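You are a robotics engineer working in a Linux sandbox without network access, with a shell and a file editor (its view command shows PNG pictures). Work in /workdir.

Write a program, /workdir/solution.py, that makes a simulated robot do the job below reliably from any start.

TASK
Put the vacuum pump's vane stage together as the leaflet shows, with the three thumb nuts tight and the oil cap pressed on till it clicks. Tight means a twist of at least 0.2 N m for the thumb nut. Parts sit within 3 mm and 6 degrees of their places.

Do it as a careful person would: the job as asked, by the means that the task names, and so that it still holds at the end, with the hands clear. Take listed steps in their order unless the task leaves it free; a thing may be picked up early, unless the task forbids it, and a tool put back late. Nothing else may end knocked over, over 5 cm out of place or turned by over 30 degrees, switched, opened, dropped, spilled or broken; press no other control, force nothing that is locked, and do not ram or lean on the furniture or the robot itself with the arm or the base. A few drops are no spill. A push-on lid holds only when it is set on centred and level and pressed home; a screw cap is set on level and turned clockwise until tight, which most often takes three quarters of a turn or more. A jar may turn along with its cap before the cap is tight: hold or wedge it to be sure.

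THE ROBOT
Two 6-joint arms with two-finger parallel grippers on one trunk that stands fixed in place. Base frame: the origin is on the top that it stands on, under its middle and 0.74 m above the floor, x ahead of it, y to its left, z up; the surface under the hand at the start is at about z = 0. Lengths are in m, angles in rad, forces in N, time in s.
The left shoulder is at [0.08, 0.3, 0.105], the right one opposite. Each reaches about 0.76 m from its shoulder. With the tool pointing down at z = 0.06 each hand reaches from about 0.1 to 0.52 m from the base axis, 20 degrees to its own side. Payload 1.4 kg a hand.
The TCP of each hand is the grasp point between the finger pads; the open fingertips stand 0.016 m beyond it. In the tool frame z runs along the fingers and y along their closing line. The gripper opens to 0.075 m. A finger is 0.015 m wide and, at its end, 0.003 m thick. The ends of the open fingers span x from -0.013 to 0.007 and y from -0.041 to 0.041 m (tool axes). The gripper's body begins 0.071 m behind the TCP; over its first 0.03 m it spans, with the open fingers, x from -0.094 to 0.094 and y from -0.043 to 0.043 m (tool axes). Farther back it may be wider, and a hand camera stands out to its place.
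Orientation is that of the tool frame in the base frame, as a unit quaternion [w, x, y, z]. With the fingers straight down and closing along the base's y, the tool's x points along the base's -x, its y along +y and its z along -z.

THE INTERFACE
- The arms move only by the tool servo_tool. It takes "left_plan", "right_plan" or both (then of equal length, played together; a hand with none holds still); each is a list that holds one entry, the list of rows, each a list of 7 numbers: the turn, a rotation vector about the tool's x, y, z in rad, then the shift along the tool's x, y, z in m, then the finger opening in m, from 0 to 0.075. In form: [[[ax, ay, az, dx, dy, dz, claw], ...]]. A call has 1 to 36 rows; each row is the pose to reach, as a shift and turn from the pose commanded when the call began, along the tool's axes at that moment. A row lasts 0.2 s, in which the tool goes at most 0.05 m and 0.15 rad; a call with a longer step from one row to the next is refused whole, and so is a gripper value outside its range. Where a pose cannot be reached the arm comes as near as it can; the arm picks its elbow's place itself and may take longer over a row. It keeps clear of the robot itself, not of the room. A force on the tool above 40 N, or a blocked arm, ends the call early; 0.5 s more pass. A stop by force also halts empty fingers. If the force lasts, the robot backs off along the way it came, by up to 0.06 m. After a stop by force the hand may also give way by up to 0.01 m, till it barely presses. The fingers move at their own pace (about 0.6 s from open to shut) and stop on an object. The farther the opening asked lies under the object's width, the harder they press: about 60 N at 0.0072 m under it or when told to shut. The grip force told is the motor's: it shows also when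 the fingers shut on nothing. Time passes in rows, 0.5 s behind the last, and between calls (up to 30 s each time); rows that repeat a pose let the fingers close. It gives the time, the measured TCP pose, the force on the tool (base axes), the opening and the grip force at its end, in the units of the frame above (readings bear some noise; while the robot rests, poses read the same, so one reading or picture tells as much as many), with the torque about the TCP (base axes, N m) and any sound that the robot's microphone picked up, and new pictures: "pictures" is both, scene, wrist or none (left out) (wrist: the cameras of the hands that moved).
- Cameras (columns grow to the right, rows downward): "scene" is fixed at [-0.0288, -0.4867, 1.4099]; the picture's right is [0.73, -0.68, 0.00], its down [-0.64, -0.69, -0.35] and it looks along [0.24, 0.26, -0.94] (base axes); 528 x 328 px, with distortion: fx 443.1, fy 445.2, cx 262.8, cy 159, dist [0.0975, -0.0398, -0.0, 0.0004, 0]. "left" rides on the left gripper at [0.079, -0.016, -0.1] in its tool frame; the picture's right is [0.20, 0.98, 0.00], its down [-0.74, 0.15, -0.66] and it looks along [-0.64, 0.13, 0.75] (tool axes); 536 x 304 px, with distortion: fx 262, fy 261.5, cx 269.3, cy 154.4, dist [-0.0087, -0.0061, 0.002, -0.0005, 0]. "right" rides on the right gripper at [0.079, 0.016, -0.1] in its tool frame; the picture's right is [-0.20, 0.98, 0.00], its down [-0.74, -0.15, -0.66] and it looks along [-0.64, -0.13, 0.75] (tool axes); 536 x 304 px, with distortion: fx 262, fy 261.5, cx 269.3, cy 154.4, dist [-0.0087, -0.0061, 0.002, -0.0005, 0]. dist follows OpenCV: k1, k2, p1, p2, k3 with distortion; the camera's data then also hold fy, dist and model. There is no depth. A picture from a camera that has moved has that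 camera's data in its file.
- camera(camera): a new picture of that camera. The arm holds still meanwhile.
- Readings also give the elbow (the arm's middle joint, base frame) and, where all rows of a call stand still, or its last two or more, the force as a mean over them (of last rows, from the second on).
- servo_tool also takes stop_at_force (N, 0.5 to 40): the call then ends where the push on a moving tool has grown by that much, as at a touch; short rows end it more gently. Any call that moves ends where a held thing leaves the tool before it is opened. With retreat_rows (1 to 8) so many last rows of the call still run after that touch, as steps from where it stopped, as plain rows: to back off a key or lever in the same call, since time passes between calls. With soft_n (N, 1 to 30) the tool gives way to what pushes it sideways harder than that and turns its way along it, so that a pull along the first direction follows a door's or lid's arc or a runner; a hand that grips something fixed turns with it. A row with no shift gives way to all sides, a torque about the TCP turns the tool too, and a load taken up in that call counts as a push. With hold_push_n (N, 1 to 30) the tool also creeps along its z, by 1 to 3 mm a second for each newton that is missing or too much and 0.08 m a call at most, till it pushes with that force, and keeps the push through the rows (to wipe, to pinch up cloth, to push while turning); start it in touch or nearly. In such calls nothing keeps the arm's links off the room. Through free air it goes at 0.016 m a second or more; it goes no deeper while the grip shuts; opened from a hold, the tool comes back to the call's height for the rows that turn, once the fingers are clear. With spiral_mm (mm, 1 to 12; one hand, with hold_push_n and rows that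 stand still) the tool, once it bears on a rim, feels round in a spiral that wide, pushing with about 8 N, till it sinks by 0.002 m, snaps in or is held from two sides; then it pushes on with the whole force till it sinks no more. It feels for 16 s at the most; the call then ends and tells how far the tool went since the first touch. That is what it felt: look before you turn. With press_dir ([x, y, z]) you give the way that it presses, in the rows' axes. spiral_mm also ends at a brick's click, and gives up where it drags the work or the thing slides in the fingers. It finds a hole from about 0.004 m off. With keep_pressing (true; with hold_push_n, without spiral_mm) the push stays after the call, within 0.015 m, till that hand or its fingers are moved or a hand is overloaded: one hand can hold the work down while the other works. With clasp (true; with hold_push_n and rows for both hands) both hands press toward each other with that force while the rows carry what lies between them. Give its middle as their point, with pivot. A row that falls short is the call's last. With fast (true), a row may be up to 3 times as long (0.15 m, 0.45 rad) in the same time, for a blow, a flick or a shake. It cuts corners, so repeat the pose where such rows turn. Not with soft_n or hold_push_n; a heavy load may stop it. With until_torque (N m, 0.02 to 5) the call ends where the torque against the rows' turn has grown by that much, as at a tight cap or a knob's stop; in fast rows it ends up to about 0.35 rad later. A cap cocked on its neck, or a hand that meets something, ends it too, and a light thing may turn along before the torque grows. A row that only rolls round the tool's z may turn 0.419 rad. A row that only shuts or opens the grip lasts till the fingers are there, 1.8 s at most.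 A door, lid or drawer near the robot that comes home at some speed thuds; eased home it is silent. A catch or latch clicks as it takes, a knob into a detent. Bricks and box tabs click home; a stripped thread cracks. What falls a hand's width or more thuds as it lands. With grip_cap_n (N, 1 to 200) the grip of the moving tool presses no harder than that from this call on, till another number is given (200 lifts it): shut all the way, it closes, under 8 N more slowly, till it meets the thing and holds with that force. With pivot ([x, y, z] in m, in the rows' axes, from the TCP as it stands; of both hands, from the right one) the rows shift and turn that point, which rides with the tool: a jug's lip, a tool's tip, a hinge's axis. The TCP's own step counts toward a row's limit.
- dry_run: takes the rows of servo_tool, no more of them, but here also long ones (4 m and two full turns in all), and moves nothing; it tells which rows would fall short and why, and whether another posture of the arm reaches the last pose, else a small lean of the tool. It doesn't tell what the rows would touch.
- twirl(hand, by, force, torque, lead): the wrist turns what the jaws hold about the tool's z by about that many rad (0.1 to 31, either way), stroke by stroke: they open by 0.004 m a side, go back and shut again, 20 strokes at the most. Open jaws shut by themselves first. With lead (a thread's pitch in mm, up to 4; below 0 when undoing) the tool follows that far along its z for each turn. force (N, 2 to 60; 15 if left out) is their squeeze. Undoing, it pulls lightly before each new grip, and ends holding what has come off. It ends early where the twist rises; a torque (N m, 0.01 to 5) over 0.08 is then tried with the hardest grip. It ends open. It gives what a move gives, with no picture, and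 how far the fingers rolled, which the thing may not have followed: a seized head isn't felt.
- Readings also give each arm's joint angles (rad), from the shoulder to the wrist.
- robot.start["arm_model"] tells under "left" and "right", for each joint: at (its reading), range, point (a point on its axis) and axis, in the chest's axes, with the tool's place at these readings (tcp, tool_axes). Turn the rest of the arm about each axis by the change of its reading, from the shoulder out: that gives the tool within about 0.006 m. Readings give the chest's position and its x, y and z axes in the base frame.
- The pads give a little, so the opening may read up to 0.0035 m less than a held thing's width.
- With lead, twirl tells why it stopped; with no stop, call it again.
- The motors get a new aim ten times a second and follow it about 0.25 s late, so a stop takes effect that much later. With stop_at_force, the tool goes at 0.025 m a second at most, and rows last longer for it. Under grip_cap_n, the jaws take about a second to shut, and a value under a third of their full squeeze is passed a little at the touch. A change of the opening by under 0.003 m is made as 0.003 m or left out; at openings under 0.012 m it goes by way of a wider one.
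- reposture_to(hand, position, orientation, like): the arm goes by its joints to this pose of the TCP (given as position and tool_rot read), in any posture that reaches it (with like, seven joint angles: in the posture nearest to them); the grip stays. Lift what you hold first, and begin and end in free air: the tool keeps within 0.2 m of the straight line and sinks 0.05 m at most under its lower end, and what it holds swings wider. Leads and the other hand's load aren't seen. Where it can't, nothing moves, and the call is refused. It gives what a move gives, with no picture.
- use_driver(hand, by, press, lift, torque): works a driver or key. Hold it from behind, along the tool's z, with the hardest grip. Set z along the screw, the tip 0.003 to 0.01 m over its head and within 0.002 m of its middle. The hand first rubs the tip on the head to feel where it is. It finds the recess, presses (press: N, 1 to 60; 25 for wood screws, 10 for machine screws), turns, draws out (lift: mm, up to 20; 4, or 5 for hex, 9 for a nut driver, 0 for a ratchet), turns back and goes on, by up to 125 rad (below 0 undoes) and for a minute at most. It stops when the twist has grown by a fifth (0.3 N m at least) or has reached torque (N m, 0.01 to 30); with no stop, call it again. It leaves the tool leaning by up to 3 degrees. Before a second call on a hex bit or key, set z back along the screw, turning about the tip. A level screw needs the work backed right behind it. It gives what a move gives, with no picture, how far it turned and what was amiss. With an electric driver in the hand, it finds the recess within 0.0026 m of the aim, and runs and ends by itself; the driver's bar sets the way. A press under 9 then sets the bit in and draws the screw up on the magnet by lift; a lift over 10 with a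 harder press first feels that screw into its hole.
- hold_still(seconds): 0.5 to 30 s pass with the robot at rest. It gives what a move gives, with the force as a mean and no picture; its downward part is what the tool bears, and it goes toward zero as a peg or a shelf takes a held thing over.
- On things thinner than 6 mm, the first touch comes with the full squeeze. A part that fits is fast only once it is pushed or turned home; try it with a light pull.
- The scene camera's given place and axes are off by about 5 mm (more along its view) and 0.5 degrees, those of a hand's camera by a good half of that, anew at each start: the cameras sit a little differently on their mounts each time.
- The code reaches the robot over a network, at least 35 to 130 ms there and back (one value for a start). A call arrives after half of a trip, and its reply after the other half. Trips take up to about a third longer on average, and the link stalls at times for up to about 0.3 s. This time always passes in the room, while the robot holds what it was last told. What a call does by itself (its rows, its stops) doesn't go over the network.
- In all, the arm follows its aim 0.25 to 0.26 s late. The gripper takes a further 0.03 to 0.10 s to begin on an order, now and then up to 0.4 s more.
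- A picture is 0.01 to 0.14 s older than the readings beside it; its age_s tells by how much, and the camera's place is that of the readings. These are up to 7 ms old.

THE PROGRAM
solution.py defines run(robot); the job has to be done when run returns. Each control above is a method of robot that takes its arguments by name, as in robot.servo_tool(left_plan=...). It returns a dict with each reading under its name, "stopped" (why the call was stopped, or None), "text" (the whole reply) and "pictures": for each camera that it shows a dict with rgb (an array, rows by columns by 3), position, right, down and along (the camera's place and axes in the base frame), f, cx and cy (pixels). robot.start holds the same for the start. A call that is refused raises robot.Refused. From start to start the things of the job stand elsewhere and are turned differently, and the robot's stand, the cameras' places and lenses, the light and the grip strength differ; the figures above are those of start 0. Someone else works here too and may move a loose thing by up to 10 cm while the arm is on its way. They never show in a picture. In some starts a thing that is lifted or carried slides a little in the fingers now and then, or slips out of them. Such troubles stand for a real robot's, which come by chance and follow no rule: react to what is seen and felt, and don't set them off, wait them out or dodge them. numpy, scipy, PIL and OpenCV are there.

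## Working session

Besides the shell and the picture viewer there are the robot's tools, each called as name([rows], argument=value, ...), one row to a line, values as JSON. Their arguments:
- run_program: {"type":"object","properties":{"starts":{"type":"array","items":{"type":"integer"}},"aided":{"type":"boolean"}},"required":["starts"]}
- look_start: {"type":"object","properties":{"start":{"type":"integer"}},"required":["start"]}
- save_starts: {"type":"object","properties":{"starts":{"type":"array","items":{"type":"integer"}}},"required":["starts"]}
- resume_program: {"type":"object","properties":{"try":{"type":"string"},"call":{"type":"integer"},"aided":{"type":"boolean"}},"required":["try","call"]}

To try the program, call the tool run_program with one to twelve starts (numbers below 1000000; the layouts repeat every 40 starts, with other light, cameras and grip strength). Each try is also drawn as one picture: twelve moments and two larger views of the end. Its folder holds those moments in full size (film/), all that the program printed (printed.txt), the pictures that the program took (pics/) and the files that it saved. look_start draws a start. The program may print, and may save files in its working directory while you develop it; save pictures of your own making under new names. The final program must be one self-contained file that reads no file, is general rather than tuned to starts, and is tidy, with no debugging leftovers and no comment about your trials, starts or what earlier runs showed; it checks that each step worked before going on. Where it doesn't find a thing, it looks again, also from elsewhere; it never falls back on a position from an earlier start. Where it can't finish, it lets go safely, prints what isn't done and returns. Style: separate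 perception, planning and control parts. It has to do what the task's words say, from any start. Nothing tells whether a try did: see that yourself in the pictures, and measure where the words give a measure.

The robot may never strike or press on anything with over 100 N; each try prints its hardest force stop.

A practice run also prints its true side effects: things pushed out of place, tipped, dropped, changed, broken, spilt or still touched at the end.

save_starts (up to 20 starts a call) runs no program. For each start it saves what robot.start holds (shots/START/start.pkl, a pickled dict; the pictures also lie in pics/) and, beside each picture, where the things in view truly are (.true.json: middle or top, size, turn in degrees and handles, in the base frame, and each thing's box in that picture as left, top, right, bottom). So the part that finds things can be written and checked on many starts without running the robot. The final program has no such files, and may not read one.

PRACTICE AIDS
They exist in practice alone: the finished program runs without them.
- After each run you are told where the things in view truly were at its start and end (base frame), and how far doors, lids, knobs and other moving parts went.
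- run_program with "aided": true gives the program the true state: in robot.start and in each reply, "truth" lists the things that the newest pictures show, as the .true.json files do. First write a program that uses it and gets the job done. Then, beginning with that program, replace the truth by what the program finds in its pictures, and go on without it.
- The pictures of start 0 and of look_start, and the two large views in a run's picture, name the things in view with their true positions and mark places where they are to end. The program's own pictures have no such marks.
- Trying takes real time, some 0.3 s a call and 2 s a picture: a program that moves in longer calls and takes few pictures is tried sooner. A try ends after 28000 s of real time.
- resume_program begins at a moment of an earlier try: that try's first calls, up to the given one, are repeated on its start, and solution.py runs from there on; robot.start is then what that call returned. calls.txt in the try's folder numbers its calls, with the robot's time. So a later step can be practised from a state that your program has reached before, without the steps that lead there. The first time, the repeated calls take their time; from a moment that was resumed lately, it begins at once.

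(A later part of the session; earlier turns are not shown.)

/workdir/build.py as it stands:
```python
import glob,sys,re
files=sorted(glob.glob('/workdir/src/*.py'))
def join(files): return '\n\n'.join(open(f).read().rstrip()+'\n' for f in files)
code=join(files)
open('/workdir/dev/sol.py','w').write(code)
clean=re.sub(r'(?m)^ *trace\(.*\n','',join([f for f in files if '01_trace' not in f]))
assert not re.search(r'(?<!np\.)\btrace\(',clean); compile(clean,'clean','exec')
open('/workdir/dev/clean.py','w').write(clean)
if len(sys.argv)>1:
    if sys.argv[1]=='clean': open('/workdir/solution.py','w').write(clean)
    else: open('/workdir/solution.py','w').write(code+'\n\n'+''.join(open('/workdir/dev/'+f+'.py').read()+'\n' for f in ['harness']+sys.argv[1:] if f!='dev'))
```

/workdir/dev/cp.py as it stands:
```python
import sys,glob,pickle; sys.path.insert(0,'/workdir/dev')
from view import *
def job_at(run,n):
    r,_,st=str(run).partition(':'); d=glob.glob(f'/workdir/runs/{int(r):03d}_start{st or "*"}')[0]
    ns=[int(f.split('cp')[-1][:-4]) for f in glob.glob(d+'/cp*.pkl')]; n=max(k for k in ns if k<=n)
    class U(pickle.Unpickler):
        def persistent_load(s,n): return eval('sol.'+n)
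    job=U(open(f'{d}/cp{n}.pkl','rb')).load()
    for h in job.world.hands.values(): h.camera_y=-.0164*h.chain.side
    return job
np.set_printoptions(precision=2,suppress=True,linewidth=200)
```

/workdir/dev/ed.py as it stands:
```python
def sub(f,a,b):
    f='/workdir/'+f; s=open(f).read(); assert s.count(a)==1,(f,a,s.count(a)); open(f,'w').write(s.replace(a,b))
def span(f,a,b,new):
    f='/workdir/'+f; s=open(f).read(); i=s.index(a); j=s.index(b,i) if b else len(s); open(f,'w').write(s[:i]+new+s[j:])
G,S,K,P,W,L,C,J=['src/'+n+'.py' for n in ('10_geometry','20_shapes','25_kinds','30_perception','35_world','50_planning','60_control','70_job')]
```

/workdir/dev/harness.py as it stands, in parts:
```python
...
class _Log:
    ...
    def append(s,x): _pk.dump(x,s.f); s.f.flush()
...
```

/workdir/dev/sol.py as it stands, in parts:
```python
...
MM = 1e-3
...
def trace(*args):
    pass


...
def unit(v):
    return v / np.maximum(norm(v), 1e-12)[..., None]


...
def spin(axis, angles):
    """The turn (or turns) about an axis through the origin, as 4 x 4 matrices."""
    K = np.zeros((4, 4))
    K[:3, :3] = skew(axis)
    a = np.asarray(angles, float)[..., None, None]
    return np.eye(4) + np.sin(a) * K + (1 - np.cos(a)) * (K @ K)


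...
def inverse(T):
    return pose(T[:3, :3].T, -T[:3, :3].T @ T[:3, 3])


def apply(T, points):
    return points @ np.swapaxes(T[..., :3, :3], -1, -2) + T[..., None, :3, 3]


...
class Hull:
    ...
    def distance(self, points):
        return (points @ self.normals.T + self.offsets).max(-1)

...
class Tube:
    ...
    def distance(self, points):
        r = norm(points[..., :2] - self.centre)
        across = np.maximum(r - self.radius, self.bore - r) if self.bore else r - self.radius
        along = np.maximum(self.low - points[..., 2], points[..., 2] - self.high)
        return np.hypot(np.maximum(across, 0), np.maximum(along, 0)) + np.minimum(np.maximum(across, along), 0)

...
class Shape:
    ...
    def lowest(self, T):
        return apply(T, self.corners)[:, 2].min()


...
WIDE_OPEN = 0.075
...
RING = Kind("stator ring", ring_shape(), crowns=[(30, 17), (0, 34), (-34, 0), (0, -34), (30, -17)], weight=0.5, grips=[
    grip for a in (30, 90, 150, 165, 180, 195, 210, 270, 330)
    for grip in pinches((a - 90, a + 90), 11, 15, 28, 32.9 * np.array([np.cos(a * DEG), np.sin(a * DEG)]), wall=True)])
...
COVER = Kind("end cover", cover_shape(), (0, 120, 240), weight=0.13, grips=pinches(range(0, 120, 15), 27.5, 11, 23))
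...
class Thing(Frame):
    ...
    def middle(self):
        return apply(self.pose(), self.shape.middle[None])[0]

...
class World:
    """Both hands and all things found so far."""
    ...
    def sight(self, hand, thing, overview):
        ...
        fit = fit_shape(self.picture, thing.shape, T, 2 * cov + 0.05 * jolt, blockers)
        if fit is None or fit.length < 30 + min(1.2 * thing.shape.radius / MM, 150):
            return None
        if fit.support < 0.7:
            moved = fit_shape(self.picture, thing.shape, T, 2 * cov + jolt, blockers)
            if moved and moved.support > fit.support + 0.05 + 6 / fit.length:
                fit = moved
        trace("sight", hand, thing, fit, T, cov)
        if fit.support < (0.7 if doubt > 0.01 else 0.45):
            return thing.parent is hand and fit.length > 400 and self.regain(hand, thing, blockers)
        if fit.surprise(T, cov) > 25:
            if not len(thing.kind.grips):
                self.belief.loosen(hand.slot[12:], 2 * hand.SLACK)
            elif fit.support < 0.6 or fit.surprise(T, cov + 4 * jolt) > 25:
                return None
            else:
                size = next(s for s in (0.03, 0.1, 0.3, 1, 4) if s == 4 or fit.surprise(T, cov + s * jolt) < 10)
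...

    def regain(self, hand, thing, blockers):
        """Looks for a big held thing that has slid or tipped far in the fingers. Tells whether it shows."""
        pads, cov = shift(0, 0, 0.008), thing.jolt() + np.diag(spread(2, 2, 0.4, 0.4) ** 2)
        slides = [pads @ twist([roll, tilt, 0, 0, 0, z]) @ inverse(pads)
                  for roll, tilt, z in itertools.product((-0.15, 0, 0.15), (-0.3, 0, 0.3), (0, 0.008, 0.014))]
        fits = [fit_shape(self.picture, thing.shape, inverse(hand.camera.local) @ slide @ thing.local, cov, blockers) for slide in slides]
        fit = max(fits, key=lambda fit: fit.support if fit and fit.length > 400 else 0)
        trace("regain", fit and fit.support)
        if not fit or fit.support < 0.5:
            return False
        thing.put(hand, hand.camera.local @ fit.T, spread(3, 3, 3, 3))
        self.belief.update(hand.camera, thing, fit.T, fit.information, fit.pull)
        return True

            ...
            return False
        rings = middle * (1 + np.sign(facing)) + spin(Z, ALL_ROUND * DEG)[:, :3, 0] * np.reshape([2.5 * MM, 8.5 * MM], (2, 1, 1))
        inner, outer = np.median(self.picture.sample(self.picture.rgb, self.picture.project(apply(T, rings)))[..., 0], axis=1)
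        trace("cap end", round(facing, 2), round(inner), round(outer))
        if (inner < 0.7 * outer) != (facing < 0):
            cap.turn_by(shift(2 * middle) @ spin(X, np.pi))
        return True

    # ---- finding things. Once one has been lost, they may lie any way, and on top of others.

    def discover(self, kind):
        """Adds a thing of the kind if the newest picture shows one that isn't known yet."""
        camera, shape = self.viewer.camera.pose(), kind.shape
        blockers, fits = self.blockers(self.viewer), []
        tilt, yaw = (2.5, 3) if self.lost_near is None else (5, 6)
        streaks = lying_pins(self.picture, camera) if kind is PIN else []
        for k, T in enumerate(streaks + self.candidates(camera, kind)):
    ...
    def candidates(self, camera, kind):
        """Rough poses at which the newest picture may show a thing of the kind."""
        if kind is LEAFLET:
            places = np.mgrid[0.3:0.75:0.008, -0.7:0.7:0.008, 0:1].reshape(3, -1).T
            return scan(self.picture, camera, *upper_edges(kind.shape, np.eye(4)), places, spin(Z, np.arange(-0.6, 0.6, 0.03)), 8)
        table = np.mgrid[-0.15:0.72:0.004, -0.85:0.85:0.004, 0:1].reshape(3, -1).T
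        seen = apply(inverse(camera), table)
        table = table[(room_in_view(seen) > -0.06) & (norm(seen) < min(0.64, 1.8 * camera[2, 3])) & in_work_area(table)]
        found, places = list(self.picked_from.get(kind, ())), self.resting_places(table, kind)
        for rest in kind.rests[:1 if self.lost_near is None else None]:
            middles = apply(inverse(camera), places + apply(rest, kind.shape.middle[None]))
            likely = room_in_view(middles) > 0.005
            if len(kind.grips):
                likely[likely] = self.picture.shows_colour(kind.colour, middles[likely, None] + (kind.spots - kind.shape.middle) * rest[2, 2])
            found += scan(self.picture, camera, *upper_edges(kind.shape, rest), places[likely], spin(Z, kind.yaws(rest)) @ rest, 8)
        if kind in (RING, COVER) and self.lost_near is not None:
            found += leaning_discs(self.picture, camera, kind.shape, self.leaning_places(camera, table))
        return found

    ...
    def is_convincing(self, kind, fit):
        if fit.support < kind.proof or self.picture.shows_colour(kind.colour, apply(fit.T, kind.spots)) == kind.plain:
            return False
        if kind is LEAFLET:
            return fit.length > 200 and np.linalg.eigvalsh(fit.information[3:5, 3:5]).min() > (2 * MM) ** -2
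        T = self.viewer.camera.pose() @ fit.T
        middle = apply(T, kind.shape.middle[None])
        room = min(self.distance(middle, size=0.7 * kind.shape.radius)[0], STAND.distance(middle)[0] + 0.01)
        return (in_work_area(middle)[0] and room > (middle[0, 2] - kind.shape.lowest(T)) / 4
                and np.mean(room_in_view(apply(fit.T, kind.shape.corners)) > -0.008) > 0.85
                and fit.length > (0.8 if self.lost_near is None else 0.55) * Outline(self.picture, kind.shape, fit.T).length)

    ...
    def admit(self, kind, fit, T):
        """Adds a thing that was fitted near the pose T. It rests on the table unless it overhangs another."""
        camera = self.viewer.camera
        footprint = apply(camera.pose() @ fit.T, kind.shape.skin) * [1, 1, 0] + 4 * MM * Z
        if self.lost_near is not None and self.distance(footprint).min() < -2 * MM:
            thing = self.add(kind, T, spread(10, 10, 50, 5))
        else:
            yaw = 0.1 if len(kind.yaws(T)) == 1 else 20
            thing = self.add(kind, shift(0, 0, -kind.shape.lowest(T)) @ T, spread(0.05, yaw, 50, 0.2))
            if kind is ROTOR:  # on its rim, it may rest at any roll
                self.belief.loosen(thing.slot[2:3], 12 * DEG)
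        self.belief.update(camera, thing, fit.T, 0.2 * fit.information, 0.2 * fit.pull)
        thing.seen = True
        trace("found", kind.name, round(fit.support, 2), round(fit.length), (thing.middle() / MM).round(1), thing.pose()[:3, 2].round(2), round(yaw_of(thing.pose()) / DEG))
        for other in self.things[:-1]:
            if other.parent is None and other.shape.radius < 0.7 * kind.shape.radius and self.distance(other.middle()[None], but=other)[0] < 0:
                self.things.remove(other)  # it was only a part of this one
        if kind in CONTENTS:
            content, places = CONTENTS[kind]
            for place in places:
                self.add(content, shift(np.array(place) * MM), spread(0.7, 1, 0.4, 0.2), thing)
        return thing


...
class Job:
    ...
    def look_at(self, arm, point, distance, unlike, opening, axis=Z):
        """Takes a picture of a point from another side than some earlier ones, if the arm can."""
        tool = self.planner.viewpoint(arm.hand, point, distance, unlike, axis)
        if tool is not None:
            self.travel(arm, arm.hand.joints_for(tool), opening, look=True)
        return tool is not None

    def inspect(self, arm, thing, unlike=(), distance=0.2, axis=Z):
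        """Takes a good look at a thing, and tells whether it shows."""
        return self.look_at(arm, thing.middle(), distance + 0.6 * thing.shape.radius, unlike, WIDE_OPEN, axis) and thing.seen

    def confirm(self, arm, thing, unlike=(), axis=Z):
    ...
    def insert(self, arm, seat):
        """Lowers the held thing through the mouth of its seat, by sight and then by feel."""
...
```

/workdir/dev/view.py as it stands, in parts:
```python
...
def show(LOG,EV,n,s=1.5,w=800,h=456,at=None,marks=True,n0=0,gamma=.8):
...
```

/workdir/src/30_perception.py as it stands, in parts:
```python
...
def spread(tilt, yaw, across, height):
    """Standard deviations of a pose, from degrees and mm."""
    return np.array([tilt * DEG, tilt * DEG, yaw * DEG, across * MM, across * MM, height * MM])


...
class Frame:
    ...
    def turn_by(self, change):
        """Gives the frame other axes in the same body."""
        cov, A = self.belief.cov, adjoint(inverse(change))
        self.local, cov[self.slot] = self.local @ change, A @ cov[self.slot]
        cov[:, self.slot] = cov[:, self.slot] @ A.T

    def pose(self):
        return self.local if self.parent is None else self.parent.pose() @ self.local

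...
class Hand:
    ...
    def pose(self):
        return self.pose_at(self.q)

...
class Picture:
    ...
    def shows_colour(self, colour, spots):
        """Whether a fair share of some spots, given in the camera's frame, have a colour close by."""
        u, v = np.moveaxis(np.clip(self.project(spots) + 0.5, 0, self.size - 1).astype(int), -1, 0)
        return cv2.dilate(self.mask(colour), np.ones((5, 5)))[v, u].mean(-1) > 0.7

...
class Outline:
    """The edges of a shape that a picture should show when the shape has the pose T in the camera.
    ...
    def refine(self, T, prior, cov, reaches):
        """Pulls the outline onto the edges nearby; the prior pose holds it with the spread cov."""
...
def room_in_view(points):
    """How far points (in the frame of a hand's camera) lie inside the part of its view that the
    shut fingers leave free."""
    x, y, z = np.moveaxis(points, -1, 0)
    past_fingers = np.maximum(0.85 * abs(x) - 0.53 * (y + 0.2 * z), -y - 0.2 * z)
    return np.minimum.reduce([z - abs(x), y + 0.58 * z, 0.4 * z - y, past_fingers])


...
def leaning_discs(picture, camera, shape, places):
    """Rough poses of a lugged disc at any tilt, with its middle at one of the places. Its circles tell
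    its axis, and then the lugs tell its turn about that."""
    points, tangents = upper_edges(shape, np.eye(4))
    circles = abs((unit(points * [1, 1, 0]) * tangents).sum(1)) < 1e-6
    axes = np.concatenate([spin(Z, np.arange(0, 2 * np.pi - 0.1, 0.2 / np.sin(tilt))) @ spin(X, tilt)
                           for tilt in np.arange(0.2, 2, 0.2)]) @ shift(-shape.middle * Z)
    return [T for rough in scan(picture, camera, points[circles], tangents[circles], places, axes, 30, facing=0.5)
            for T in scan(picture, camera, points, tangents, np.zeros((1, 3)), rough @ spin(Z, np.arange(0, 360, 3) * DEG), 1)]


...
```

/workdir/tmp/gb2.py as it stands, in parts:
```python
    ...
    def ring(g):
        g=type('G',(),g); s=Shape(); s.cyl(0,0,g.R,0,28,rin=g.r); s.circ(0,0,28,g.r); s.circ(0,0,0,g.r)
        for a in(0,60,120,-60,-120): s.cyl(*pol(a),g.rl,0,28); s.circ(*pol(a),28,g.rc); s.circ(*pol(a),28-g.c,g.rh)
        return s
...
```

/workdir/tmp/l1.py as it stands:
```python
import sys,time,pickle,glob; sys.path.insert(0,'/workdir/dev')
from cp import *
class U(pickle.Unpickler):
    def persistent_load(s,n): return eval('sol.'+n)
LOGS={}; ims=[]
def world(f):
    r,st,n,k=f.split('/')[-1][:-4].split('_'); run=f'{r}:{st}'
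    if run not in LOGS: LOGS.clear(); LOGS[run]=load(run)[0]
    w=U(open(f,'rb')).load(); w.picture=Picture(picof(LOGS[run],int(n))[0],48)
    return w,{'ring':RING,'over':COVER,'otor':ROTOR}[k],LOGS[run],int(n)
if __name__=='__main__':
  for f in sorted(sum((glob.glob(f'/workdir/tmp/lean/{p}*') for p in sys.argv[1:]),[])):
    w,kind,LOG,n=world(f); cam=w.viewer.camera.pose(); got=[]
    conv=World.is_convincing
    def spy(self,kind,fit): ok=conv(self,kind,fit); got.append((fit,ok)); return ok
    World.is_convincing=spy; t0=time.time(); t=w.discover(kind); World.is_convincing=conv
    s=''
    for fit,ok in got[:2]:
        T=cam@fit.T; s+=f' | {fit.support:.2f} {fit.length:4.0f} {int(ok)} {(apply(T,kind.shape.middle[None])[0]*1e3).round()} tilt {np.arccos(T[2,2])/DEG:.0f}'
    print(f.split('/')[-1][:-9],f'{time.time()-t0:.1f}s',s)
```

```bash
cd /workdir && cat > tmp/e2.py <<'EOF'
import sys; sys.path.insert(0,'/workdir/dev')
from ed import *
sub(P,"np.arange(0.2, 2, 0.2)]","np.arange(0.2, 1.7, 0.2)]")
sub(W,"""        if fit.support < (0.7 if doubt > 0.01 else 0.45):""","""        if fit.support < (self.proof(thing.kind, fit, 0.7) if doubt > 0.01 else 0.45):""")
sub(W,"""    def regain(self, hand, thing, blockers):""",'''    def may_lean(self, kind):
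        return kind in (RING, COVER) and self.lost_near is not None

    def proof(self, kind, fit, usual):
        """The share of an outline that has to show. A leaning disc shows less, but a long outline seldom fits by chance."""
        return 0.54 if self.may_lean(kind) and fit.length > 600 else usual

    def regain(self, hand, thing, blockers):''')
sub(W,"        if kind in (RING, COVER) and self.lost_near is not None:\n            found +=","        if self.may_lean(kind):\n            found +=")
sub(W,"""        if fit.support < kind.proof or self.picture.shows_colour(kind.colour, apply(fit.T, kind.spots)) == kind.plain:
            return False
""","""        if (fit.support < self.proof(kind, fit, kind.proof)
                or self.picture.shows_colour(kind.colour, apply(fit.T, kind.spots)) == kind.plain):
            return False
""")
sub(W,"room > (middle[0, 2] - kind.shape.lowest(T)) / 4","room > min(middle[0, 2] - kind.shape.lowest(T), 0.014) / 4")
sub(W,"It rests on the table unless it overhangs another.","It rests on the table unless it leans or overhangs another.")
sub(W,"""        if self.lost_near is not None and self.distance(footprint).min() < -2 * MM:""",
"""        overhangs = self.lost_near is not None and self.distance(footprint).min() < -2 * MM
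        if overhangs or self.may_lean(kind) and T[2, 2] < 0.99:""")
sub(W,"""    # ---- finding things. Once""",'''    def sort_lugs(self, ring):
        """Turns the estimate of the ring by whole lugs if the newest picture shows the gap between them elsewhere."""
        T, turns = inverse(self.viewer.camera.pose()) @ ring.pose(), spin(Z, np.arange(6) * np.pi / 3)
        blockers, cov = self.blockers(self.viewer, ring), np.diag(spread(0.5, 0.5, 0.5, 0.5) ** 2)
        fits = [Outline(self.picture, ring.shape, way, blockers).refine(way, way, cov, (1.5,)) for way in T @ turns]
        evidence = np.array([(fit.support - 0.4) * fit.length for fit in fits])
        trace("lugs", (evidence - evidence[0]).round(), round(unit(inverse(T)[:3, 3])[2], 2))
        if unit(inverse(T)[:3, 3])[2] > 0.5 and evidence.max() > evidence[0] + 15:
            ring.turn_by(turns[evidence.argmax()])

    # ---- finding things. Once''')
sub(J,"""        return self.look_at(arm, thing.middle(), distance + 0.6 * thing.shape.radius, unlike, WIDE_OPEN, axis) and thing.seen
""","""        shows = self.look_at(arm, thing.middle(), distance + 0.6 * thing.shape.radius, unlike, WIDE_OPEN, axis) and thing.seen
        if shows and thing.kind is RING and thing.parent is None:
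            self.world.sort_lugs(thing)
        return shows
""")
EOF
python tmp/e2.py && python build.py && python tmp/l1.py 40_49_1 40_50_1[3-6] | awk '{print substr($0,1,70)}' | grep -E ' 1 \['; grep -n "inspect(" src/*.py
```

```text
40_49_171 2.9s  | 0.67 1078 1 [374.  24.  44.] tilt 42
40_49_175 3.0s  | 0.60 1043 1 [373.  24.  44.] tilt 42
40_49_193 3.3s  | 0.63  688 1 [376.  25.  47.] tilt 41
40_49_195 4.0s  | 0.63  656 1 [374.  24.  41.] tilt 41
40_50_137 2.9s  | 0.63 1163 1 [161. -58.  45.] tilt 90
src/70_job.py:193:                if self.inspect(arm, thing, eyes[-1:]) is None:
src/70_job.py:194:                    self.inspect(arm, thing, [eyes[-1], arm.hand.camera.pose()[:3, 3]])
src/70_job.py:207:    def inspect(self, arm, thing, unlike=(), distance=0.2, axis=Z):
src/70_job.py:216:        if not self.inspect(arm, thing, unlike, axis=axis):
src/70_job.py:235:            self.inspect(arm, thing, eyes, 0.2 if eyes else 0.23)
src/70_job.py:409:            self.inspect(arm, thing, eyes)
```

```bash
cd /workdir && python tmp/l1.py 40_49_169 40_49_180 40_50_141 40_50_133; cat > tmp/l2.py <<'EOF'
import sys; sys.path.insert(0,'/workdir/tmp')
from l1 import *
for f in sys.argv[1:]:
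    w,kind,LOG,n=world(f'/workdir/tmp/lean/{f}_ring.pkl'); cam=w.viewer.camera.pose(); got=[]
    conv=World.is_convincing
    def spy(self,kind,fit): ok=conv(self,kind,fit); got.append((fit,ok)); return ok
    World.is_convincing=spy; t=w.discover(kind); World.is_convincing=conv
    fit=got[0][0]; T=cam@fit.T; mid=apply(T,kind.shape.middle[None])
    print(f,fit.support,w.distance(mid,size=0.7*kind.shape.radius),np.mean(room_in_view(apply(fit.T, kind.shape.corners)) > -0.008),fit.length/Outline(w.picture, kind.shape, fit.T).length)
EOF
python tmp/l2.py 40_49_169 40_49_180 40_50_141 40_50_133
```

```text
40_49_169 3.7s  | 0.66  961 0 [373.  25.  45.] tilt 42 | 0.36  499 0 [337. -34.  70.] tilt 70
40_49_180 3.4s  | 0.68  818 0 [373.  26.  46.] tilt 42 | 0.17 1117 0 [446.  63.  36.] tilt 7
40_50_133 4.2s  | 0.47  985 0 [162. -66.  53.] tilt 91 | 0.33  310 0 [ 248. -196.   13.] tilt 58
40_50_141 4.0s  | 0.66  840 0 [160. -67.  49.] tilt 90 | 0.23  743 0 [290.  -3.  63.] tilt 81
40_49_169 0.6557799006729581 [0.01] 0.84375 0.7974164288452588
40_49_180 0.6767185933526102 [0.01] 0.7395833333333334 0.864693446088795
40_50_141 0.6572906270492135 [0.08] 0.625 1.0071942446043165
40_50_133 0.4670460419691166 [0.08] 1.0 0.9371057170471976
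```

```bash
cd /workdir && cat > tmp/e3.py <<'EOF'
import sys; sys.path.insert(0,'/workdir/dev')
from ed import *
sub(W,"> -0.008) > 0.85\n","> -0.008) > self.proof(kind, fit, 0.85)\n")
EOF
python tmp/e3.py && python build.py && python tmp/l1.py 40_49_169 40_49_180 40_50_141 && python build.py full drop dbig && cat dev/drep
```

```text
40_49_169 3.8s  | 0.66  961 1 [373.  25.  45.] tilt 42
40_49_180 3.5s  | 0.68  818 1 [373.  26.  46.] tilt 42
40_50_141 3.7s  | 0.66  840 1 [160. -67.  49.] tilt 90
#!/bin/bash
for d in $(ls -dv /workdir/runs/$(printf %03d $1)_start*); do echo "== ${d##*_}"; awk '/FORCED DROP/{p=1} p' $d/trace.txt | grep -e TRUTH -e "] found" -e phantom -e TROUBLE -e "DONE" -e "passed its limit" -e Error | grep -v -e "slipped" | sed -E 's/dowel pin/pin/; s/thumb //; s/  */ /g; s/\[(-?[0-9]\.[0-9]* ?){3}\] -?[0-9]+$//; s/\.[0-9]([] ])/\1/g' | cut -c1-90 | head -${N:-24} | tr '\n' '|'; echo; done
```

run_program(starts=[49,50,56,57,9,10,16,17], aided=true)

```text
start 49: the program ran to its end; ended at 408 s after 177 calls; force stops 0; side effects: none; picture: runs/042_start49/film.png
truly, at the start (base frame, m): dowel pin middle [0.38, 0.282, 0.021], turned -90.0 degrees; dowel pin middle [0.38, 0.238, 0.021], turned -90.0 degrees; slotted rotor middle [0.573, 0.072, 0.014], turned -8.0 degrees; stator ring middle [0.462, 0.038, 0.014], turned 61.0 degrees; end cover middle [0.121, -0.105, 0.016], turned -12.0 degrees; thumb nut middle [0.148, 0.077, 0.011], turned -178.0 degrees; thumb nut middle [0.284, -0.281, 0.011], turned 161.0 degrees; thumb nut middle [0.425, -0.217, 0.011], turned -27.0 degrees; oil cap middle [0.416, -0.123, 0.008], turned 152.0 degrees; leaflet middle [0.56, -0.275, 0.133], turned -91.0 degrees; oil can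 middle [0.66, 0.45, 0.093], turned -75.0 degrees; parts bin middle [0.62, -0.63, 0.063], turned -92.0 degrees
truly, at the end (base frame, m): dowel pin middle [0.323, -0.009, 0.057], turned -120.0 degrees; stator ring middle [0.309, -0.05, 0.066], turned 90.0 degrees; vane middle [0.23, -0.233, 0.018], turned 0.0 degrees; vane middle [0.23, -0.271, 0.018], turned 0.0 degrees; vane middle [0.23, -0.309, 0.018], turned 0.0 degrees; vane middle [0.23, -0.347, 0.018], turned 0.0 degrees; end cover middle [0.295, -0.042, 0.096], turned 30.0 degrees; thumb nut middle [0.148, 0.077, 0.011], turned -178.0 degrees; thumb nut middle [0.284, -0.281, 0.011], turned 161.0 degrees; thumb nut middle [0.425, -0.217, 0.011], turned -27.0 degrees; oil cap middle [0.416, -0.123, 0.008], turned 152.0 degrees; leaflet middle [0.56, -0.275, 0.133], turned -91.0 degrees
dowel pin: it slipped out of the fingers
stator ring: it slipped out of the fingers
end cover: it slipped out of the fingers
Not done: 4 x vane, 3 x thumb nut, 1 x oil cap.

start 50: the program ran to its end; ended at 671 s after 267 calls; force stops 0; side effects: none; picture: runs/042_start50/film.png
truly, at the start (base frame, m): dowel pin middle [0.38, 0.332, 0.021], turned -90.0 degrees; dowel pin middle [0.38, 0.288, 0.021], turned -90.0 degrees; stator ring middle [0.132, -0.109, 0.014], turned -56.0 degrees; vane middle [0.23, -0.297, 0.018], turned 0.0 degrees; end cover middle [0.357, -0.324, 0.016], turned 172.0 degrees; thumb nut middle [0.446, 0.012, 0.011], turned 88.0 degrees; thumb nut middle [0.176, 0.039, 0.011], turned -175.0 degrees; thumb nut middle [0.441, -0.066, 0.011], turned -95.0 degrees; oil cap middle [0.372, 0.178, 0.008], turned 14.0 degrees; leaflet middle [0.615, -0.166, 0.133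], turned -95.0 degrees; oil can middle [0.66, 0.5, 0.093], turned -75.0 degrees; parts bin middle [0.62, -0.58, 0.063], turned -92.0 degrees
truly, at the end (base frame, m): slotted rotor middle [0.297, 0.0, 0.066], turned 0.0 degrees; stator ring middle [0.309, 0.0, 0.066], turned -90.0 degrees; vane middle [0.23, -0.297, 0.018], turned 0.0 degrees; end cover middle [0.295, -0.009, 0.096], turned 150.0 degrees; thumb nut middle [0.446, 0.012, 0.011], turned 88.0 degrees; thumb nut middle [0.19, 0.058, 0.011], turned 169.0 degrees; thumb nut middle [0.441, -0.066, 0.011], turned -95.0 degrees; oil cap middle [0.372, 0.178, 0.008], turned 14.0 degrees
dowel pin: it slipped out of the fingers
dowel pin: it is not where it seemed to be
rotor: it does not go in
stator ring: it slipped out of the fingers
end cover: it slipped out of the fingers
Not done: 4 x vane, 3 x thumb nut, 1 x oil cap.

start 56: the program ran to its end; ended at 720 s after 278 calls; force stops 0; side effects: none; picture: runs/042_start56/film.png
truly, at the start (base frame, m): dowel pin middle [0.38, 0.232, 0.021], turned -90.0 degrees; dowel pin middle [0.38, 0.188, 0.021], turned -90.0 degrees; slotted rotor middle [0.205, 0.102, 0.014], turned -97.0 degrees; stator ring middle [0.536, 0.094, 0.014], turned 25.0 degrees; vane middle [0.23, -0.283, 0.018], turned 0.0 degrees; vane middle [0.23, -0.321, 0.018], turned 0.0 degrees; vane middle [0.23, -0.359, 0.018], turned 0.0 degrees; vane middle [0.23, -0.397, 0.018], turned 0.0 degrees; end cover middle [0.333, -0.392, 0.016], turned 130.0 degrees; thumb nut middle [0.415, -0.262, 0.011], turned -23.0 degrees; thumb nut middle [0.188, -0.182, 0.011], turned -101.0 degrees; thumb nut middle [0.185, -0.015, 0.011], turned -85.0 degrees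; oil cap middle [0.099, 0.155, 0.008], turned -140.0 degrees; leaflet middle [0.552, -0.33, 0.133], turned -92.0 degrees; oil can middle [0.66, 0.4, 0.093], turned -75.0 degrees
truly, at the end (base frame, m): dowel pin middle [0.323, -0.059, 0.057], turned -136.0 degrees; dowel pin middle [0.323, -0.141, 0.057], turned -11.0 degrees; slotted rotor middle [0.297, -0.1, 0.066], turned 0.0 degrees; stator ring middle [0.309, -0.1, 0.066], turned 90.0 degrees; vane middle [0.23, -0.283, 0.018], turned 0.0 degrees; vane middle [0.23, -0.321, 0.018], turned 0.0 degrees; vane middle [0.23, -0.359, 0.018], turned 0.0 degrees; vane middle [0.23, -0.397, 0.018], turned 0.0 degrees; end cover middle [0.457, -0.189, 0.016], turned 162.0 degrees; thumb nut middle [0.415, -0.262, 0.011], turned -23.0 degrees; thumb nut middle [0.188, -0.182, 0.011], turned -101.0 degrees; thumb nut middle [0.185, -0.015, 0.011], turned -85.0 degrees; oil cap middle [0.099, 0.155, 0.008], turned -140.0 degrees; leaflet middle [0.605, -0.346, 0.133], turned -105.0 degrees
dowel pin: it slipped out of the fingers
dowel pin: it is not where it seemed to be
stator ring: it slipped out of the fingers
end cover: it slipped out of the fingers
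end cover: it is not where it seemed to be
end cover: there is no way to grip it
end cover: there is no way to grip it
end cover: there is no way to grip it
end cover: there is no way to grip it
end cover: there is no way to grip it
end cover: there is no way to grip it
end cover: there is no way to grip it
end cover: there is no way to grip it
end cover: there is no way to grip it
end cover: there is no way to grip it
^^^^^^^^^^^^^^^^^^^^^^^^
  File "solution.py", line 1947, in persist
    raise Impasse(f"{name}: giving up")
<run_path>.Impasse: end cover: giving up

Not done: 4 x vane, 1 x end cover, 3 x thumb nut, 1 x oil cap.

start 57: the program ran to its end; ended at 457 s after 185 calls; force stops 0; side effects: none; picture: runs/042_start57/film.png
truly, at the start (base frame, m): dowel pin middle [0.38, 0.232, 0.021], turned -90.0 degrees; dowel pin middle [0.38, 0.188, 0.021], turned -90.0 degrees; slotted rotor middle [0.291, 0.284, 0.014], turned 27.0 degrees; stator ring middle [0.252, 0.097, 0.014], turned -86.0 degrees; vane middle [0.23, -0.283, 0.018], turned 0.0 degrees; vane middle [0.23, -0.321, 0.018], turned 0.0 degrees; vane middle [0.23, -0.359, 0.018], turned 0.0 degrees; vane middle [0.23, -0.397, 0.018], turned 0.0 degrees; end cover middle [0.338, -0.535, 0.016], turned 130.0 degrees; thumb nut middle [0.41, 0.003, 0.011], turned -79.0 degrees; thumb nut middle [0.415, -0.114, 0.011], turned -138.0 degrees; thumb nut middle [0.425, -0.046, 0.011], turned 113.0 degrees; oil cap middle [0.13, -0.087, 0.008], turned 132.0 degrees; leaflet middle [0.571, -0.259, 0.133], turned -91.0 degrees; oil can middle [0.66, 0.4, 0.093], turned -75.0 degrees
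truly, at the end (base frame, m): dowel pin middle [0.323, -0.059, 0.057], turned 150.0 degrees; slotted rotor middle [0.297, -0.1, 0.066], turned -90.0 degrees; stator ring middle [0.309, -0.1, 0.066], turned -90.0 degrees; vane middle [0.23, -0.283, 0.018], turned 0.0 degrees; vane middle [0.23, -0.321, 0.018], turned 0.0 degrees; vane middle [0.23, -0.359, 0.018], turned 0.0 degrees; vane middle [0.23, -0.397, 0.018], turned 0.0 degrees; end cover middle [0.295, -0.109, 0.096], turned 150.0 degrees; thumb nut middle [0.41, 0.003, 0.011], turned -79.0 degrees; thumb nut middle [0.415, -0.114, 0.011], turned -138.0 degrees; thumb nut middle [0.425, -0.046, 0.011], turned 113.0 degrees; oil cap middle [0.13, -0.087, 0.008], turned 132.0 degrees; leaflet middle [0.571, -0.259, 0.133], turned -91.0 degrees
dowel pin: it slipped out of the fingers
stator ring: it slipped out of the fingers
end cover: it slipped out of the fingers
Not done: 4 x vane, 3 x thumb nut, 1 x oil cap.

start 9: the program ran to its end; ended at 498 s after 202 calls; force stops 0; side effects: none; picture: runs/042_start9/film.png
truly, at the start (base frame, m): dowel pin middle [0.38, 0.282, 0.021], turned -90.0 degrees; dowel pin middle [0.38, 0.238, 0.021], turned -90.0 degrees; slotted rotor middle [0.573, 0.072, 0.014], turned -8.0 degrees; stator ring middle [0.462, 0.038, 0.014], turned 61.0 degrees; vane middle [0.23, -0.233, 0.018], turned 0.0 degrees; vane middle [0.23, -0.271, 0.018], turned 0.0 degrees; vane middle [0.23, -0.309, 0.018], turned 0.0 degrees; vane middle [0.23, -0.347, 0.018], turned 0.0 degrees; end cover middle [0.121, -0.105, 0.016], turned -12.0 degrees; thumb nut middle [0.148, 0.077, 0.011], turned -178.0 degrees; thumb nut middle [0.284, -0.281, 0.011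], turned 161.0 degrees; thumb nut middle [0.425, -0.217, 0.011], turned -27.0 degrees; oil cap middle [0.416, -0.123, 0.008], turned 152.0 degrees; leaflet middle [0.56, -0.275, 0.133], turned -91.0 degrees; oil can middle [0.66, 0.45, 0.093], turned -75.0 degrees; parts bin middle [0.62, -0.63, 0.063], turned -92.0 degrees
truly, at the end (base frame, m): dowel pin middle [0.324, -0.009, 0.057], turned 60.0 degrees; stator ring middle [0.309, -0.05, 0.066], turned -90.0 degrees; vane middle [0.23, -0.233, 0.018], turned 0.0 degrees; vane middle [0.23, -0.271, 0.018], turned 0.0 degrees; vane middle [0.23, -0.309, 0.018], turned 0.0 degrees; vane middle [0.23, -0.347, 0.018], turned 0.0 degrees; end cover middle [0.31, -0.05, 0.096], turned -90.0 degrees; thumb nut middle [0.148, 0.077, 0.011], turned -178.0 degrees; thumb nut middle [0.284, -0.281, 0.011], turned 161.0 degrees; thumb nut middle [0.425, -0.217, 0.011], turned -27.0 degrees; oil cap middle [0.416, -0.123, 0.008], turned 152.0 degrees; leaflet middle [0.56, -0.275, 0.133], turned -91.0 degrees
dowel pin: it slipped out of the fingers
dowel pin: no grip on it is left to try
dowel pin: no grip on it is left to try
dowel pin: no grip on it is left to try
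stator ring: it slipped out of the fingers
end cover: it slipped out of the fingers
Not done: 4 x vane, 3 x thumb nut, 1 x oil cap.

start 10: the program ran to its end; ended at 1103 s after 337 calls; force stops 0; side effects: none; picture: runs/042_start10/film.png
truly, at the start (base frame, m): dowel pin middle [0.38, 0.332, 0.021], turned -90.0 degrees; dowel pin middle [0.38, 0.288, 0.021], turned -90.0 degrees; stator ring middle [0.132, -0.109, 0.014], turned -56.0 degrees; vane middle [0.23, -0.183, 0.018], turned 0.0 degrees; vane middle [0.23, -0.221, 0.018], turned 0.0 degrees; vane middle [0.23, -0.259, 0.018], turned 0.0 degrees; vane middle [0.23, -0.297, 0.018], turned 0.0 degrees; end cover middle [0.357, -0.324, 0.016], turned 172.0 degrees; thumb nut middle [0.446, 0.012, 0.011], turned 88.0 degrees; thumb nut middle [0.176, 0.039, 0.011], turned -175.0 degrees; thumb nut middle [0.441, -0.066, 0.011], turned -95.0 degrees; oil cap middle [0.372, 0.178, 0.008], turned 14.0 degrees; leaflet middle [0.615, -0.166, 0.133], turned -95.0 degrees; oil can middle [0.66, 0.5, 0.093], turned -75.0 degrees; parts bin middle [0.62, -0.58, 0.063], turned -92.0 degrees
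truly, at the end (base frame, m): dowel pin middle [0.323, 0.041, 0.057], turned 61.0 degrees; dowel pin middle [0.323, -0.041, 0.057], turned -76.0 degrees; slotted rotor middle [0.73, 0.39, 0.026], turned -60.0 degrees; stator ring middle [0.132, -0.109, 0.014], turned -56.0 degrees; vane middle [0.23, -0.183, 0.018], turned 0.0 degrees; vane middle [0.23, -0.221, 0.018], turned 0.0 degrees; vane middle [0.23, -0.259, 0.018], turned 0.0 degrees; vane middle [0.23, -0.297, 0.018], turned 0.0 degrees; end cover middle [0.357, -0.324, 0.016], turned 172.0 degrees; thumb nut middle [0.446, 0.012, 0.011], turned 88.0 degrees; thumb nut middle [0.176, 0.039, 0.011], turned -175.0 degrees; thumb nut middle [0.441, -0.066, 0.011], turned -95.0 degrees; oil cap middle [0.372, 0.178, 0.008], turned 14.0 degrees
dowel pin: it slipped out of the fingers
rotor: it slipped out of the fingers
ile "solution.py", line 2068, in search
    raise Impasse("found no " + ", no ".join(kind.name for kind in kinds))
<run_path>.Impasse: found no rotor

Not done: 1 x rotor, 1 x stator ring, 4 x vane, 1 x end cover, 3 x thumb nut, 1 x oil cap.

start 16: the program ran to its end; ended at 561 s after 235 calls; force stops 1, the hardest at 59 N; side effects: none; picture: runs/042_start16/film.png
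truly, at the start (base frame, m): dowel pin middle [0.38, 0.232, 0.021], turned -90.0 degrees; dowel pin middle [0.38, 0.188, 0.021], turned -90.0 degrees; slotted rotor middle [0.205, 0.102, 0.014], turned -97.0 degrees; stator ring middle [0.536, 0.094, 0.014], turned 25.0 degrees; vane middle [0.23, -0.283, 0.018], turned 0.0 degrees; vane middle [0.23, -0.321, 0.018], turned 0.0 degrees; vane middle [0.23, -0.359, 0.018], turned 0.0 degrees; vane middle [0.23, -0.397, 0.018], turned 0.0 degrees; end cover middle [0.333, -0.392, 0.016], turned 130.0 degrees; thumb nut middle [0.415, -0.262, 0.011], turned -23.0 degrees; thumb nut middle [0.185, -0.015, 0.011], turned -85.0 degrees; oil cap middle [0.099, 0.155, 0.008], turned -140.0 degrees; leaflet middle [0.552, -0.33, 0.133], turned -92.0 degrees; oil can middle [0.66, 0.4, 0.093], turned -75.0 degrees
truly, at the end (base frame, m): dowel pin middle [0.323, -0.059, 0.057], turned -30.0 degrees; slotted rotor middle [0.297, -0.1, 0.066], turned -90.0 degrees; stator ring middle [0.309, -0.1, 0.066], turned -90.0 degrees; vane middle [0.23, -0.283, 0.018], turned 0.0 degrees; vane middle [0.23, -0.321, 0.018], turned 0.0 degrees; vane middle [0.23, -0.359, 0.018], turned 0.0 degrees; vane middle [0.23, -0.397, 0.018], turned 0.0 degrees; end cover middle [0.295, -0.108, 0.096], turned 150.0 degrees; thumb nut middle [0.445, -0.241, 0.013], turned -75.0 degrees; thumb nut middle [0.188, -0.182, 0.011], turned -101.0 degrees; thumb nut middle [0.185, -0.015, 0.011], turned -85.0 degrees; leaflet middle [0.552, -0.33, 0.133], turned -92.0 degrees
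dowel pin: it slipped out of the fingers
dowel pin: no grip on it is left to try
dowel pin: the fingers missed it
dowel pin: it is not where it seemed to be
dowel pin: no grip on it is left to try
stator ring: it slipped out of the fingers
end cover: it slipped out of the fingers
end cover: it is not where it seemed to be
Not done: 4 x vane, 3 x thumb nut, 1 x oil cap.

start 17: the program ran to its end; ended at 426 s after 173 calls; force stops 0; side effects: none; picture: runs/042_start17/film.png
truly, at the start (base frame, m): dowel pin middle [0.38, 0.232, 0.021], turned -90.0 degrees; dowel pin middle [0.38, 0.188, 0.021], turned -90.0 degrees; slotted rotor middle [0.291, 0.284, 0.014], turned 27.0 degrees; stator ring middle [0.252, 0.097, 0.014], turned -86.0 degrees; end cover middle [0.338, -0.535, 0.016], turned 130.0 degrees; thumb nut middle [0.41, 0.003, 0.011], turned -79.0 degrees; thumb nut middle [0.415, -0.114, 0.011], turned -138.0 degrees; thumb nut middle [0.425, -0.046, 0.011], turned 113.0 degrees; oil cap middle [0.13, -0.087, 0.008], turned 132.0 degrees; leaflet middle [0.571, -0.259, 0.133], turned -91.0 degrees; oil can middle [0.66, 0.4, 0.093], turned -75.0 degrees
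truly, at the end (base frame, m): dowel pin middle [0.323, -0.141, 0.057], turned -12.0 degrees; dowel pin middle [0.323, -0.059, 0.057], turned -47.0 degrees; slotted rotor middle [0.297, -0.1, 0.066], turned -90.0 degrees; stator ring middle [0.309, -0.1, 0.066], turned -90.0 degrees; vane middle [0.23, -0.283, 0.018], turned 0.0 degrees; vane middle [0.23, -0.321, 0.018], turned 0.0 degrees; vane middle [0.23, -0.359, 0.018], turned 0.0 degrees; vane middle [0.23, -0.397, 0.018], turned 0.0 degrees; end cover middle [0.31, -0.1, 0.096], turned -90.0 degrees; thumb nut middle [0.41, 0.003, 0.011], turned -79.0 degrees; thumb nut middle [0.415, -0.114, 0.011], turned -138.0 degrees; thumb nut middle [0.425, -0.046, 0.011], turned 113.0 degrees; oil cap middle [0.13, -0.087, 0.008], turned 132.0 degrees; leaflet middle [0.571, -0.259, 0.133], turned -91.0 degrees
dowel pin: it slipped out of the fingers
stator ring: it slipped out of the fingers
end cover: it slipped out of the fingers
Not done: 4 x vane, 3 x thumb nut, 1 x oil cap.
```

```bash
cd /workdir && N=30 dev/drep 42; grep -h lugs runs/042*/trace.txt | cut -c1-80 | head -40
```

```text
== start9
[49] TRUTH [([0.39, -0.024, 0.004], 90, -179.0)]|[51] found pin 1 88 [389. -13 3] [ 0.07 1. -0. ] 176|[60] TROUBLE no grip on it is left to try|[73] TROUBLE no grip on it is left to try|[86] TROUBLE no grip on it is left to try|[125] DONE pin|[143] DONE rotor|[152] TRUTH [([0.428, 0.025, 0.014], 0, 19.0)]|[154] found stator ring 0 1137 [425 40 13] [ 0. -0. 1.] 112|[173] DONE stator ring|[181] TRUTH [([0.285, -0.051, 0.106], 22, 23.0)]|[183] found end cover 0.64 909 [300 -51 106] |[200] DONE end cover|
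== start10
[51] TRUTH [([0.428, 0.248, 0.004], 90, 19.0)]|[54] found pin 1.18 104 [438 244 3] |[78] DONE pin|[104] found rotor 0.79 334 [ 238 -227 26] |[108] phantom|[112] found rotor 0.76 250 [387 318. 24] |[120] found rotor 0.72 296 [386 307 26. ] |[128] found rotor 0.77 264 [384 294 26] |[130] found rotor 0.71 538 [393. 295 26] |[131] phantom|[140] found rotor 0.79 370 [388 296 24] |[147] found rotor 0.84 248 [ 232 -179 26] |[151] found rotor 0.79 462 [ 235 -192 26] |[153] phantom|[155] found rotor 0.78 390 [ 230. -208 25] |[157] phantom|[161] found rotor 0.85 350 [ 239 -225 24] |[163] found rotor 0.75 468 [ 236 -195 24. ] |[165] phantom|[170] found rotor 0.76 338 [276 -77 34] |[186] found rotor 0.79 252 [385 319 26. ] |[196] found rotor 0.86 356 [ 239 -294. 24] |[198] found rotor 0.77 346 [ 236 -285 24. ] |[200] phantom|[207] found rotor 0.84 266 [ 242. -268 26] |[209] found rotor 0.77 396 [ 236 -281 24] |[211] phantom|[220] found rotor 0.75 364 [347 78. 52] |[222] found rotor 0.73 366 [278 72 27] [ 0.01 1. -0.05] -148|[225] phantom|
== start16
[50] TRUTH [([0.324, -0.092, 0.056], 90, -66.0), ([0.323, -0.059, 0.057], 1, -30.0)]|[54] found pin 0.92 132 [309 -96. 59] |[61] TROUBLE no grip on it is left to try|[74] TROUBLE the fingers missed it|[78] TROUBLE it is not where it seemed to be|[88] found pin 1.05 86 [365 -72 3] |[94] TROUBLE no grip on it is left to try|[96] servo_tool right rows 13 t 249 gap 0.0675 F [0.2, -0.3, 0] M [-0.03, 0.01, -0.02] sto|[130] DONE pin|[144] DONE rotor|[159] TRUTH [([0.446, -0.065, 0.014], 0, -41.0)]|[163] found stator ring 0.78 1178 [433. -70. 16.] [ 0.02 -0.02 1. ] 48|[187] DONE stator ring|[197] TRUTH [([0.361, -0.251, 0.016], 0, 116.0)]|[202] found end cover 0.79 562 [ 344 -255 14] |[209] TROUBLE it is not where it seemed to be|[216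] found end cover 0.78 792 [ 358 -324 15] |[233] DONE end cover|
== start17
[55] TRUTH [([0.323, -0.059, 0.057], 3, -47.0)]|[58] found pin 1.24 110 [403 117 3] |[79] DONE pin|[94] DONE rotor|[107] TRUTH [([0.282, -0.041, 0.073], 34, -51.0)]|[119] found stator ring 0.75 1340 [285 -38 74] |[139] DONE stator ring|[147] TRUTH [([0.391, -0.275, 0.016], 0, 146.0)]|[150] found end cover 0.86 712 [ 397 -254 15. ] |[171] DONE end cover|
== start49
[48] TRUTH [([0.326, 0.064, 0.004], 90, 151.0), ([0.323, -0.009, 0.057], 1, -120.0)]|[51] found pin 0.81 86 [321 76 3] |[94] DONE pin|[113] DONE rotor|[123] TRUTH []|[125] found stator ring 0.78 920 [388 157 14. ] [ 0. -0. 1.] -56|[144] DONE stator ring|[153] TRUTH [([0.207, -0.124, 0.024], 9, -18.0)]|[156] found end cover 0.75 620 [ 215 -134 23] |[175] DONE end cover|
== start50
[68] TRUTH [([0.368, 0.098, 0.004], 90, -77.0)]|[73] found pin 1.17 110 [377 93 3] |[98] TROUBLE it is not where it seemed to be|[103] found pin 1.18 114 [349 300. 3] |[126] DONE pin|[167] TROUBLE it does not go in|[195] DONE rotor|[209] TRUTH [([0.107, -0.002, 0.014], 0, -73.0)]|[212] found stator ring 0.69 752 [111 -2 14. ] |[232] DONE stator ring|[240] TRUTH [([0.36, -0.146, 0.016], 0, 177.0)]|[245] found end cover 0.63 816 [ 371 -136 15] |[265] DONE end cover|
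== start56
[51] TRUTH [([0.323, -0.059, 0.057], 2, -136.0), ([0.349, -0.155, 0.056], 90, 177.0)]|[55] found pin 0.75 42 [ 224 -388. 3] |[59] phantom|[65] found pin 0.79 118 [ 331 -162 58] |[69] TROUBLE it is not where it seemed to be|[81] found pin 0.87 152 [ 334 -157 57] |[105] DONE pin|[121] DONE rotor|[134] TRUTH [([0.471, -0.138, 0.014], 180, 167.0)]|[142] found stator ring 0.73 645 [ 443 -154 13] [ 0. -0. 1.] -163|[161] DONE stator ring|[170] TRUTH [([0.457, -0.189, 0.016], 0, 162.0)]|[173] found end cover 0.55 653 [280 -94 87] [ 0.02 -0.01 1. ] 119|[207] TROUBLE it is not where it seemed to be|[241] found end cover 0.75 370 [ 437 -176 13. ] |[244] found end cover 0.91 512 [ 437 -176 14] |[248] TROUBLE there is no way to grip it|[252] TROUBLE there is no way to grip it|[255] TROUBLE there is no way to grip it|[258] TROUBLE there is no way to grip it|[261] TROUBLE there is no way to grip it|[264] TROUBLE there is no way to grip it|[267] TROUBLE there is no way to grip it|[270] TROUBLE there is no way to grip it|[273] TROUBLE there is no way to grip it|[276] TROUBLE there is no way to grip it| job.complete(seat); job.log.append(seat); say('DONE',seat.kind.name); checkpoint(job)|
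== start57
[56] TRUTH [([0.401, 0.139, 0.004], 90, 4.0), ([0.323, -0.059, 0.057], 2, 150.0)]|[59] found pin 1.17 112 [402 141 3] |[99] DONE pin|[114] DONE rotor|[124] TRUTH [([0.285, 0.046, 0.014], 0, -87.0)]|[127] found stator ring 0.83 790 [288 49 14. ] [ 0. -0. 1.] 4|[147] DONE stator ring|[157] TRUTH [([0.393, -0.293, 0.016], 0, 143.0)]|[162] found end cover 0.76 668 [ 398. -290 14] |[183] DONE end cover|
[165] lugs [   0.  -63.  -69.  -88. -107. -111.] 0.74
[120] lugs [   0. -106.  -90.  -92.  -82.  -92.] 0.82
[127] lugs [  0. -63. -55. -70. -87. -99.] 0.97
[199] lugs [  0. -57. -57. -72. -91. -83.] 0.99
[214] lugs [  0. -58. -49. -63. -93. -95.] 0.97
[144] lugs [  0. -29. -20. -35.  39.   3.] 0.99
[129] lugs [   0. -138.  -94. -110. -123. -125.] 0.85
[156] lugs [  0. -61. -95. -96. -63. -47.] 0.72
```

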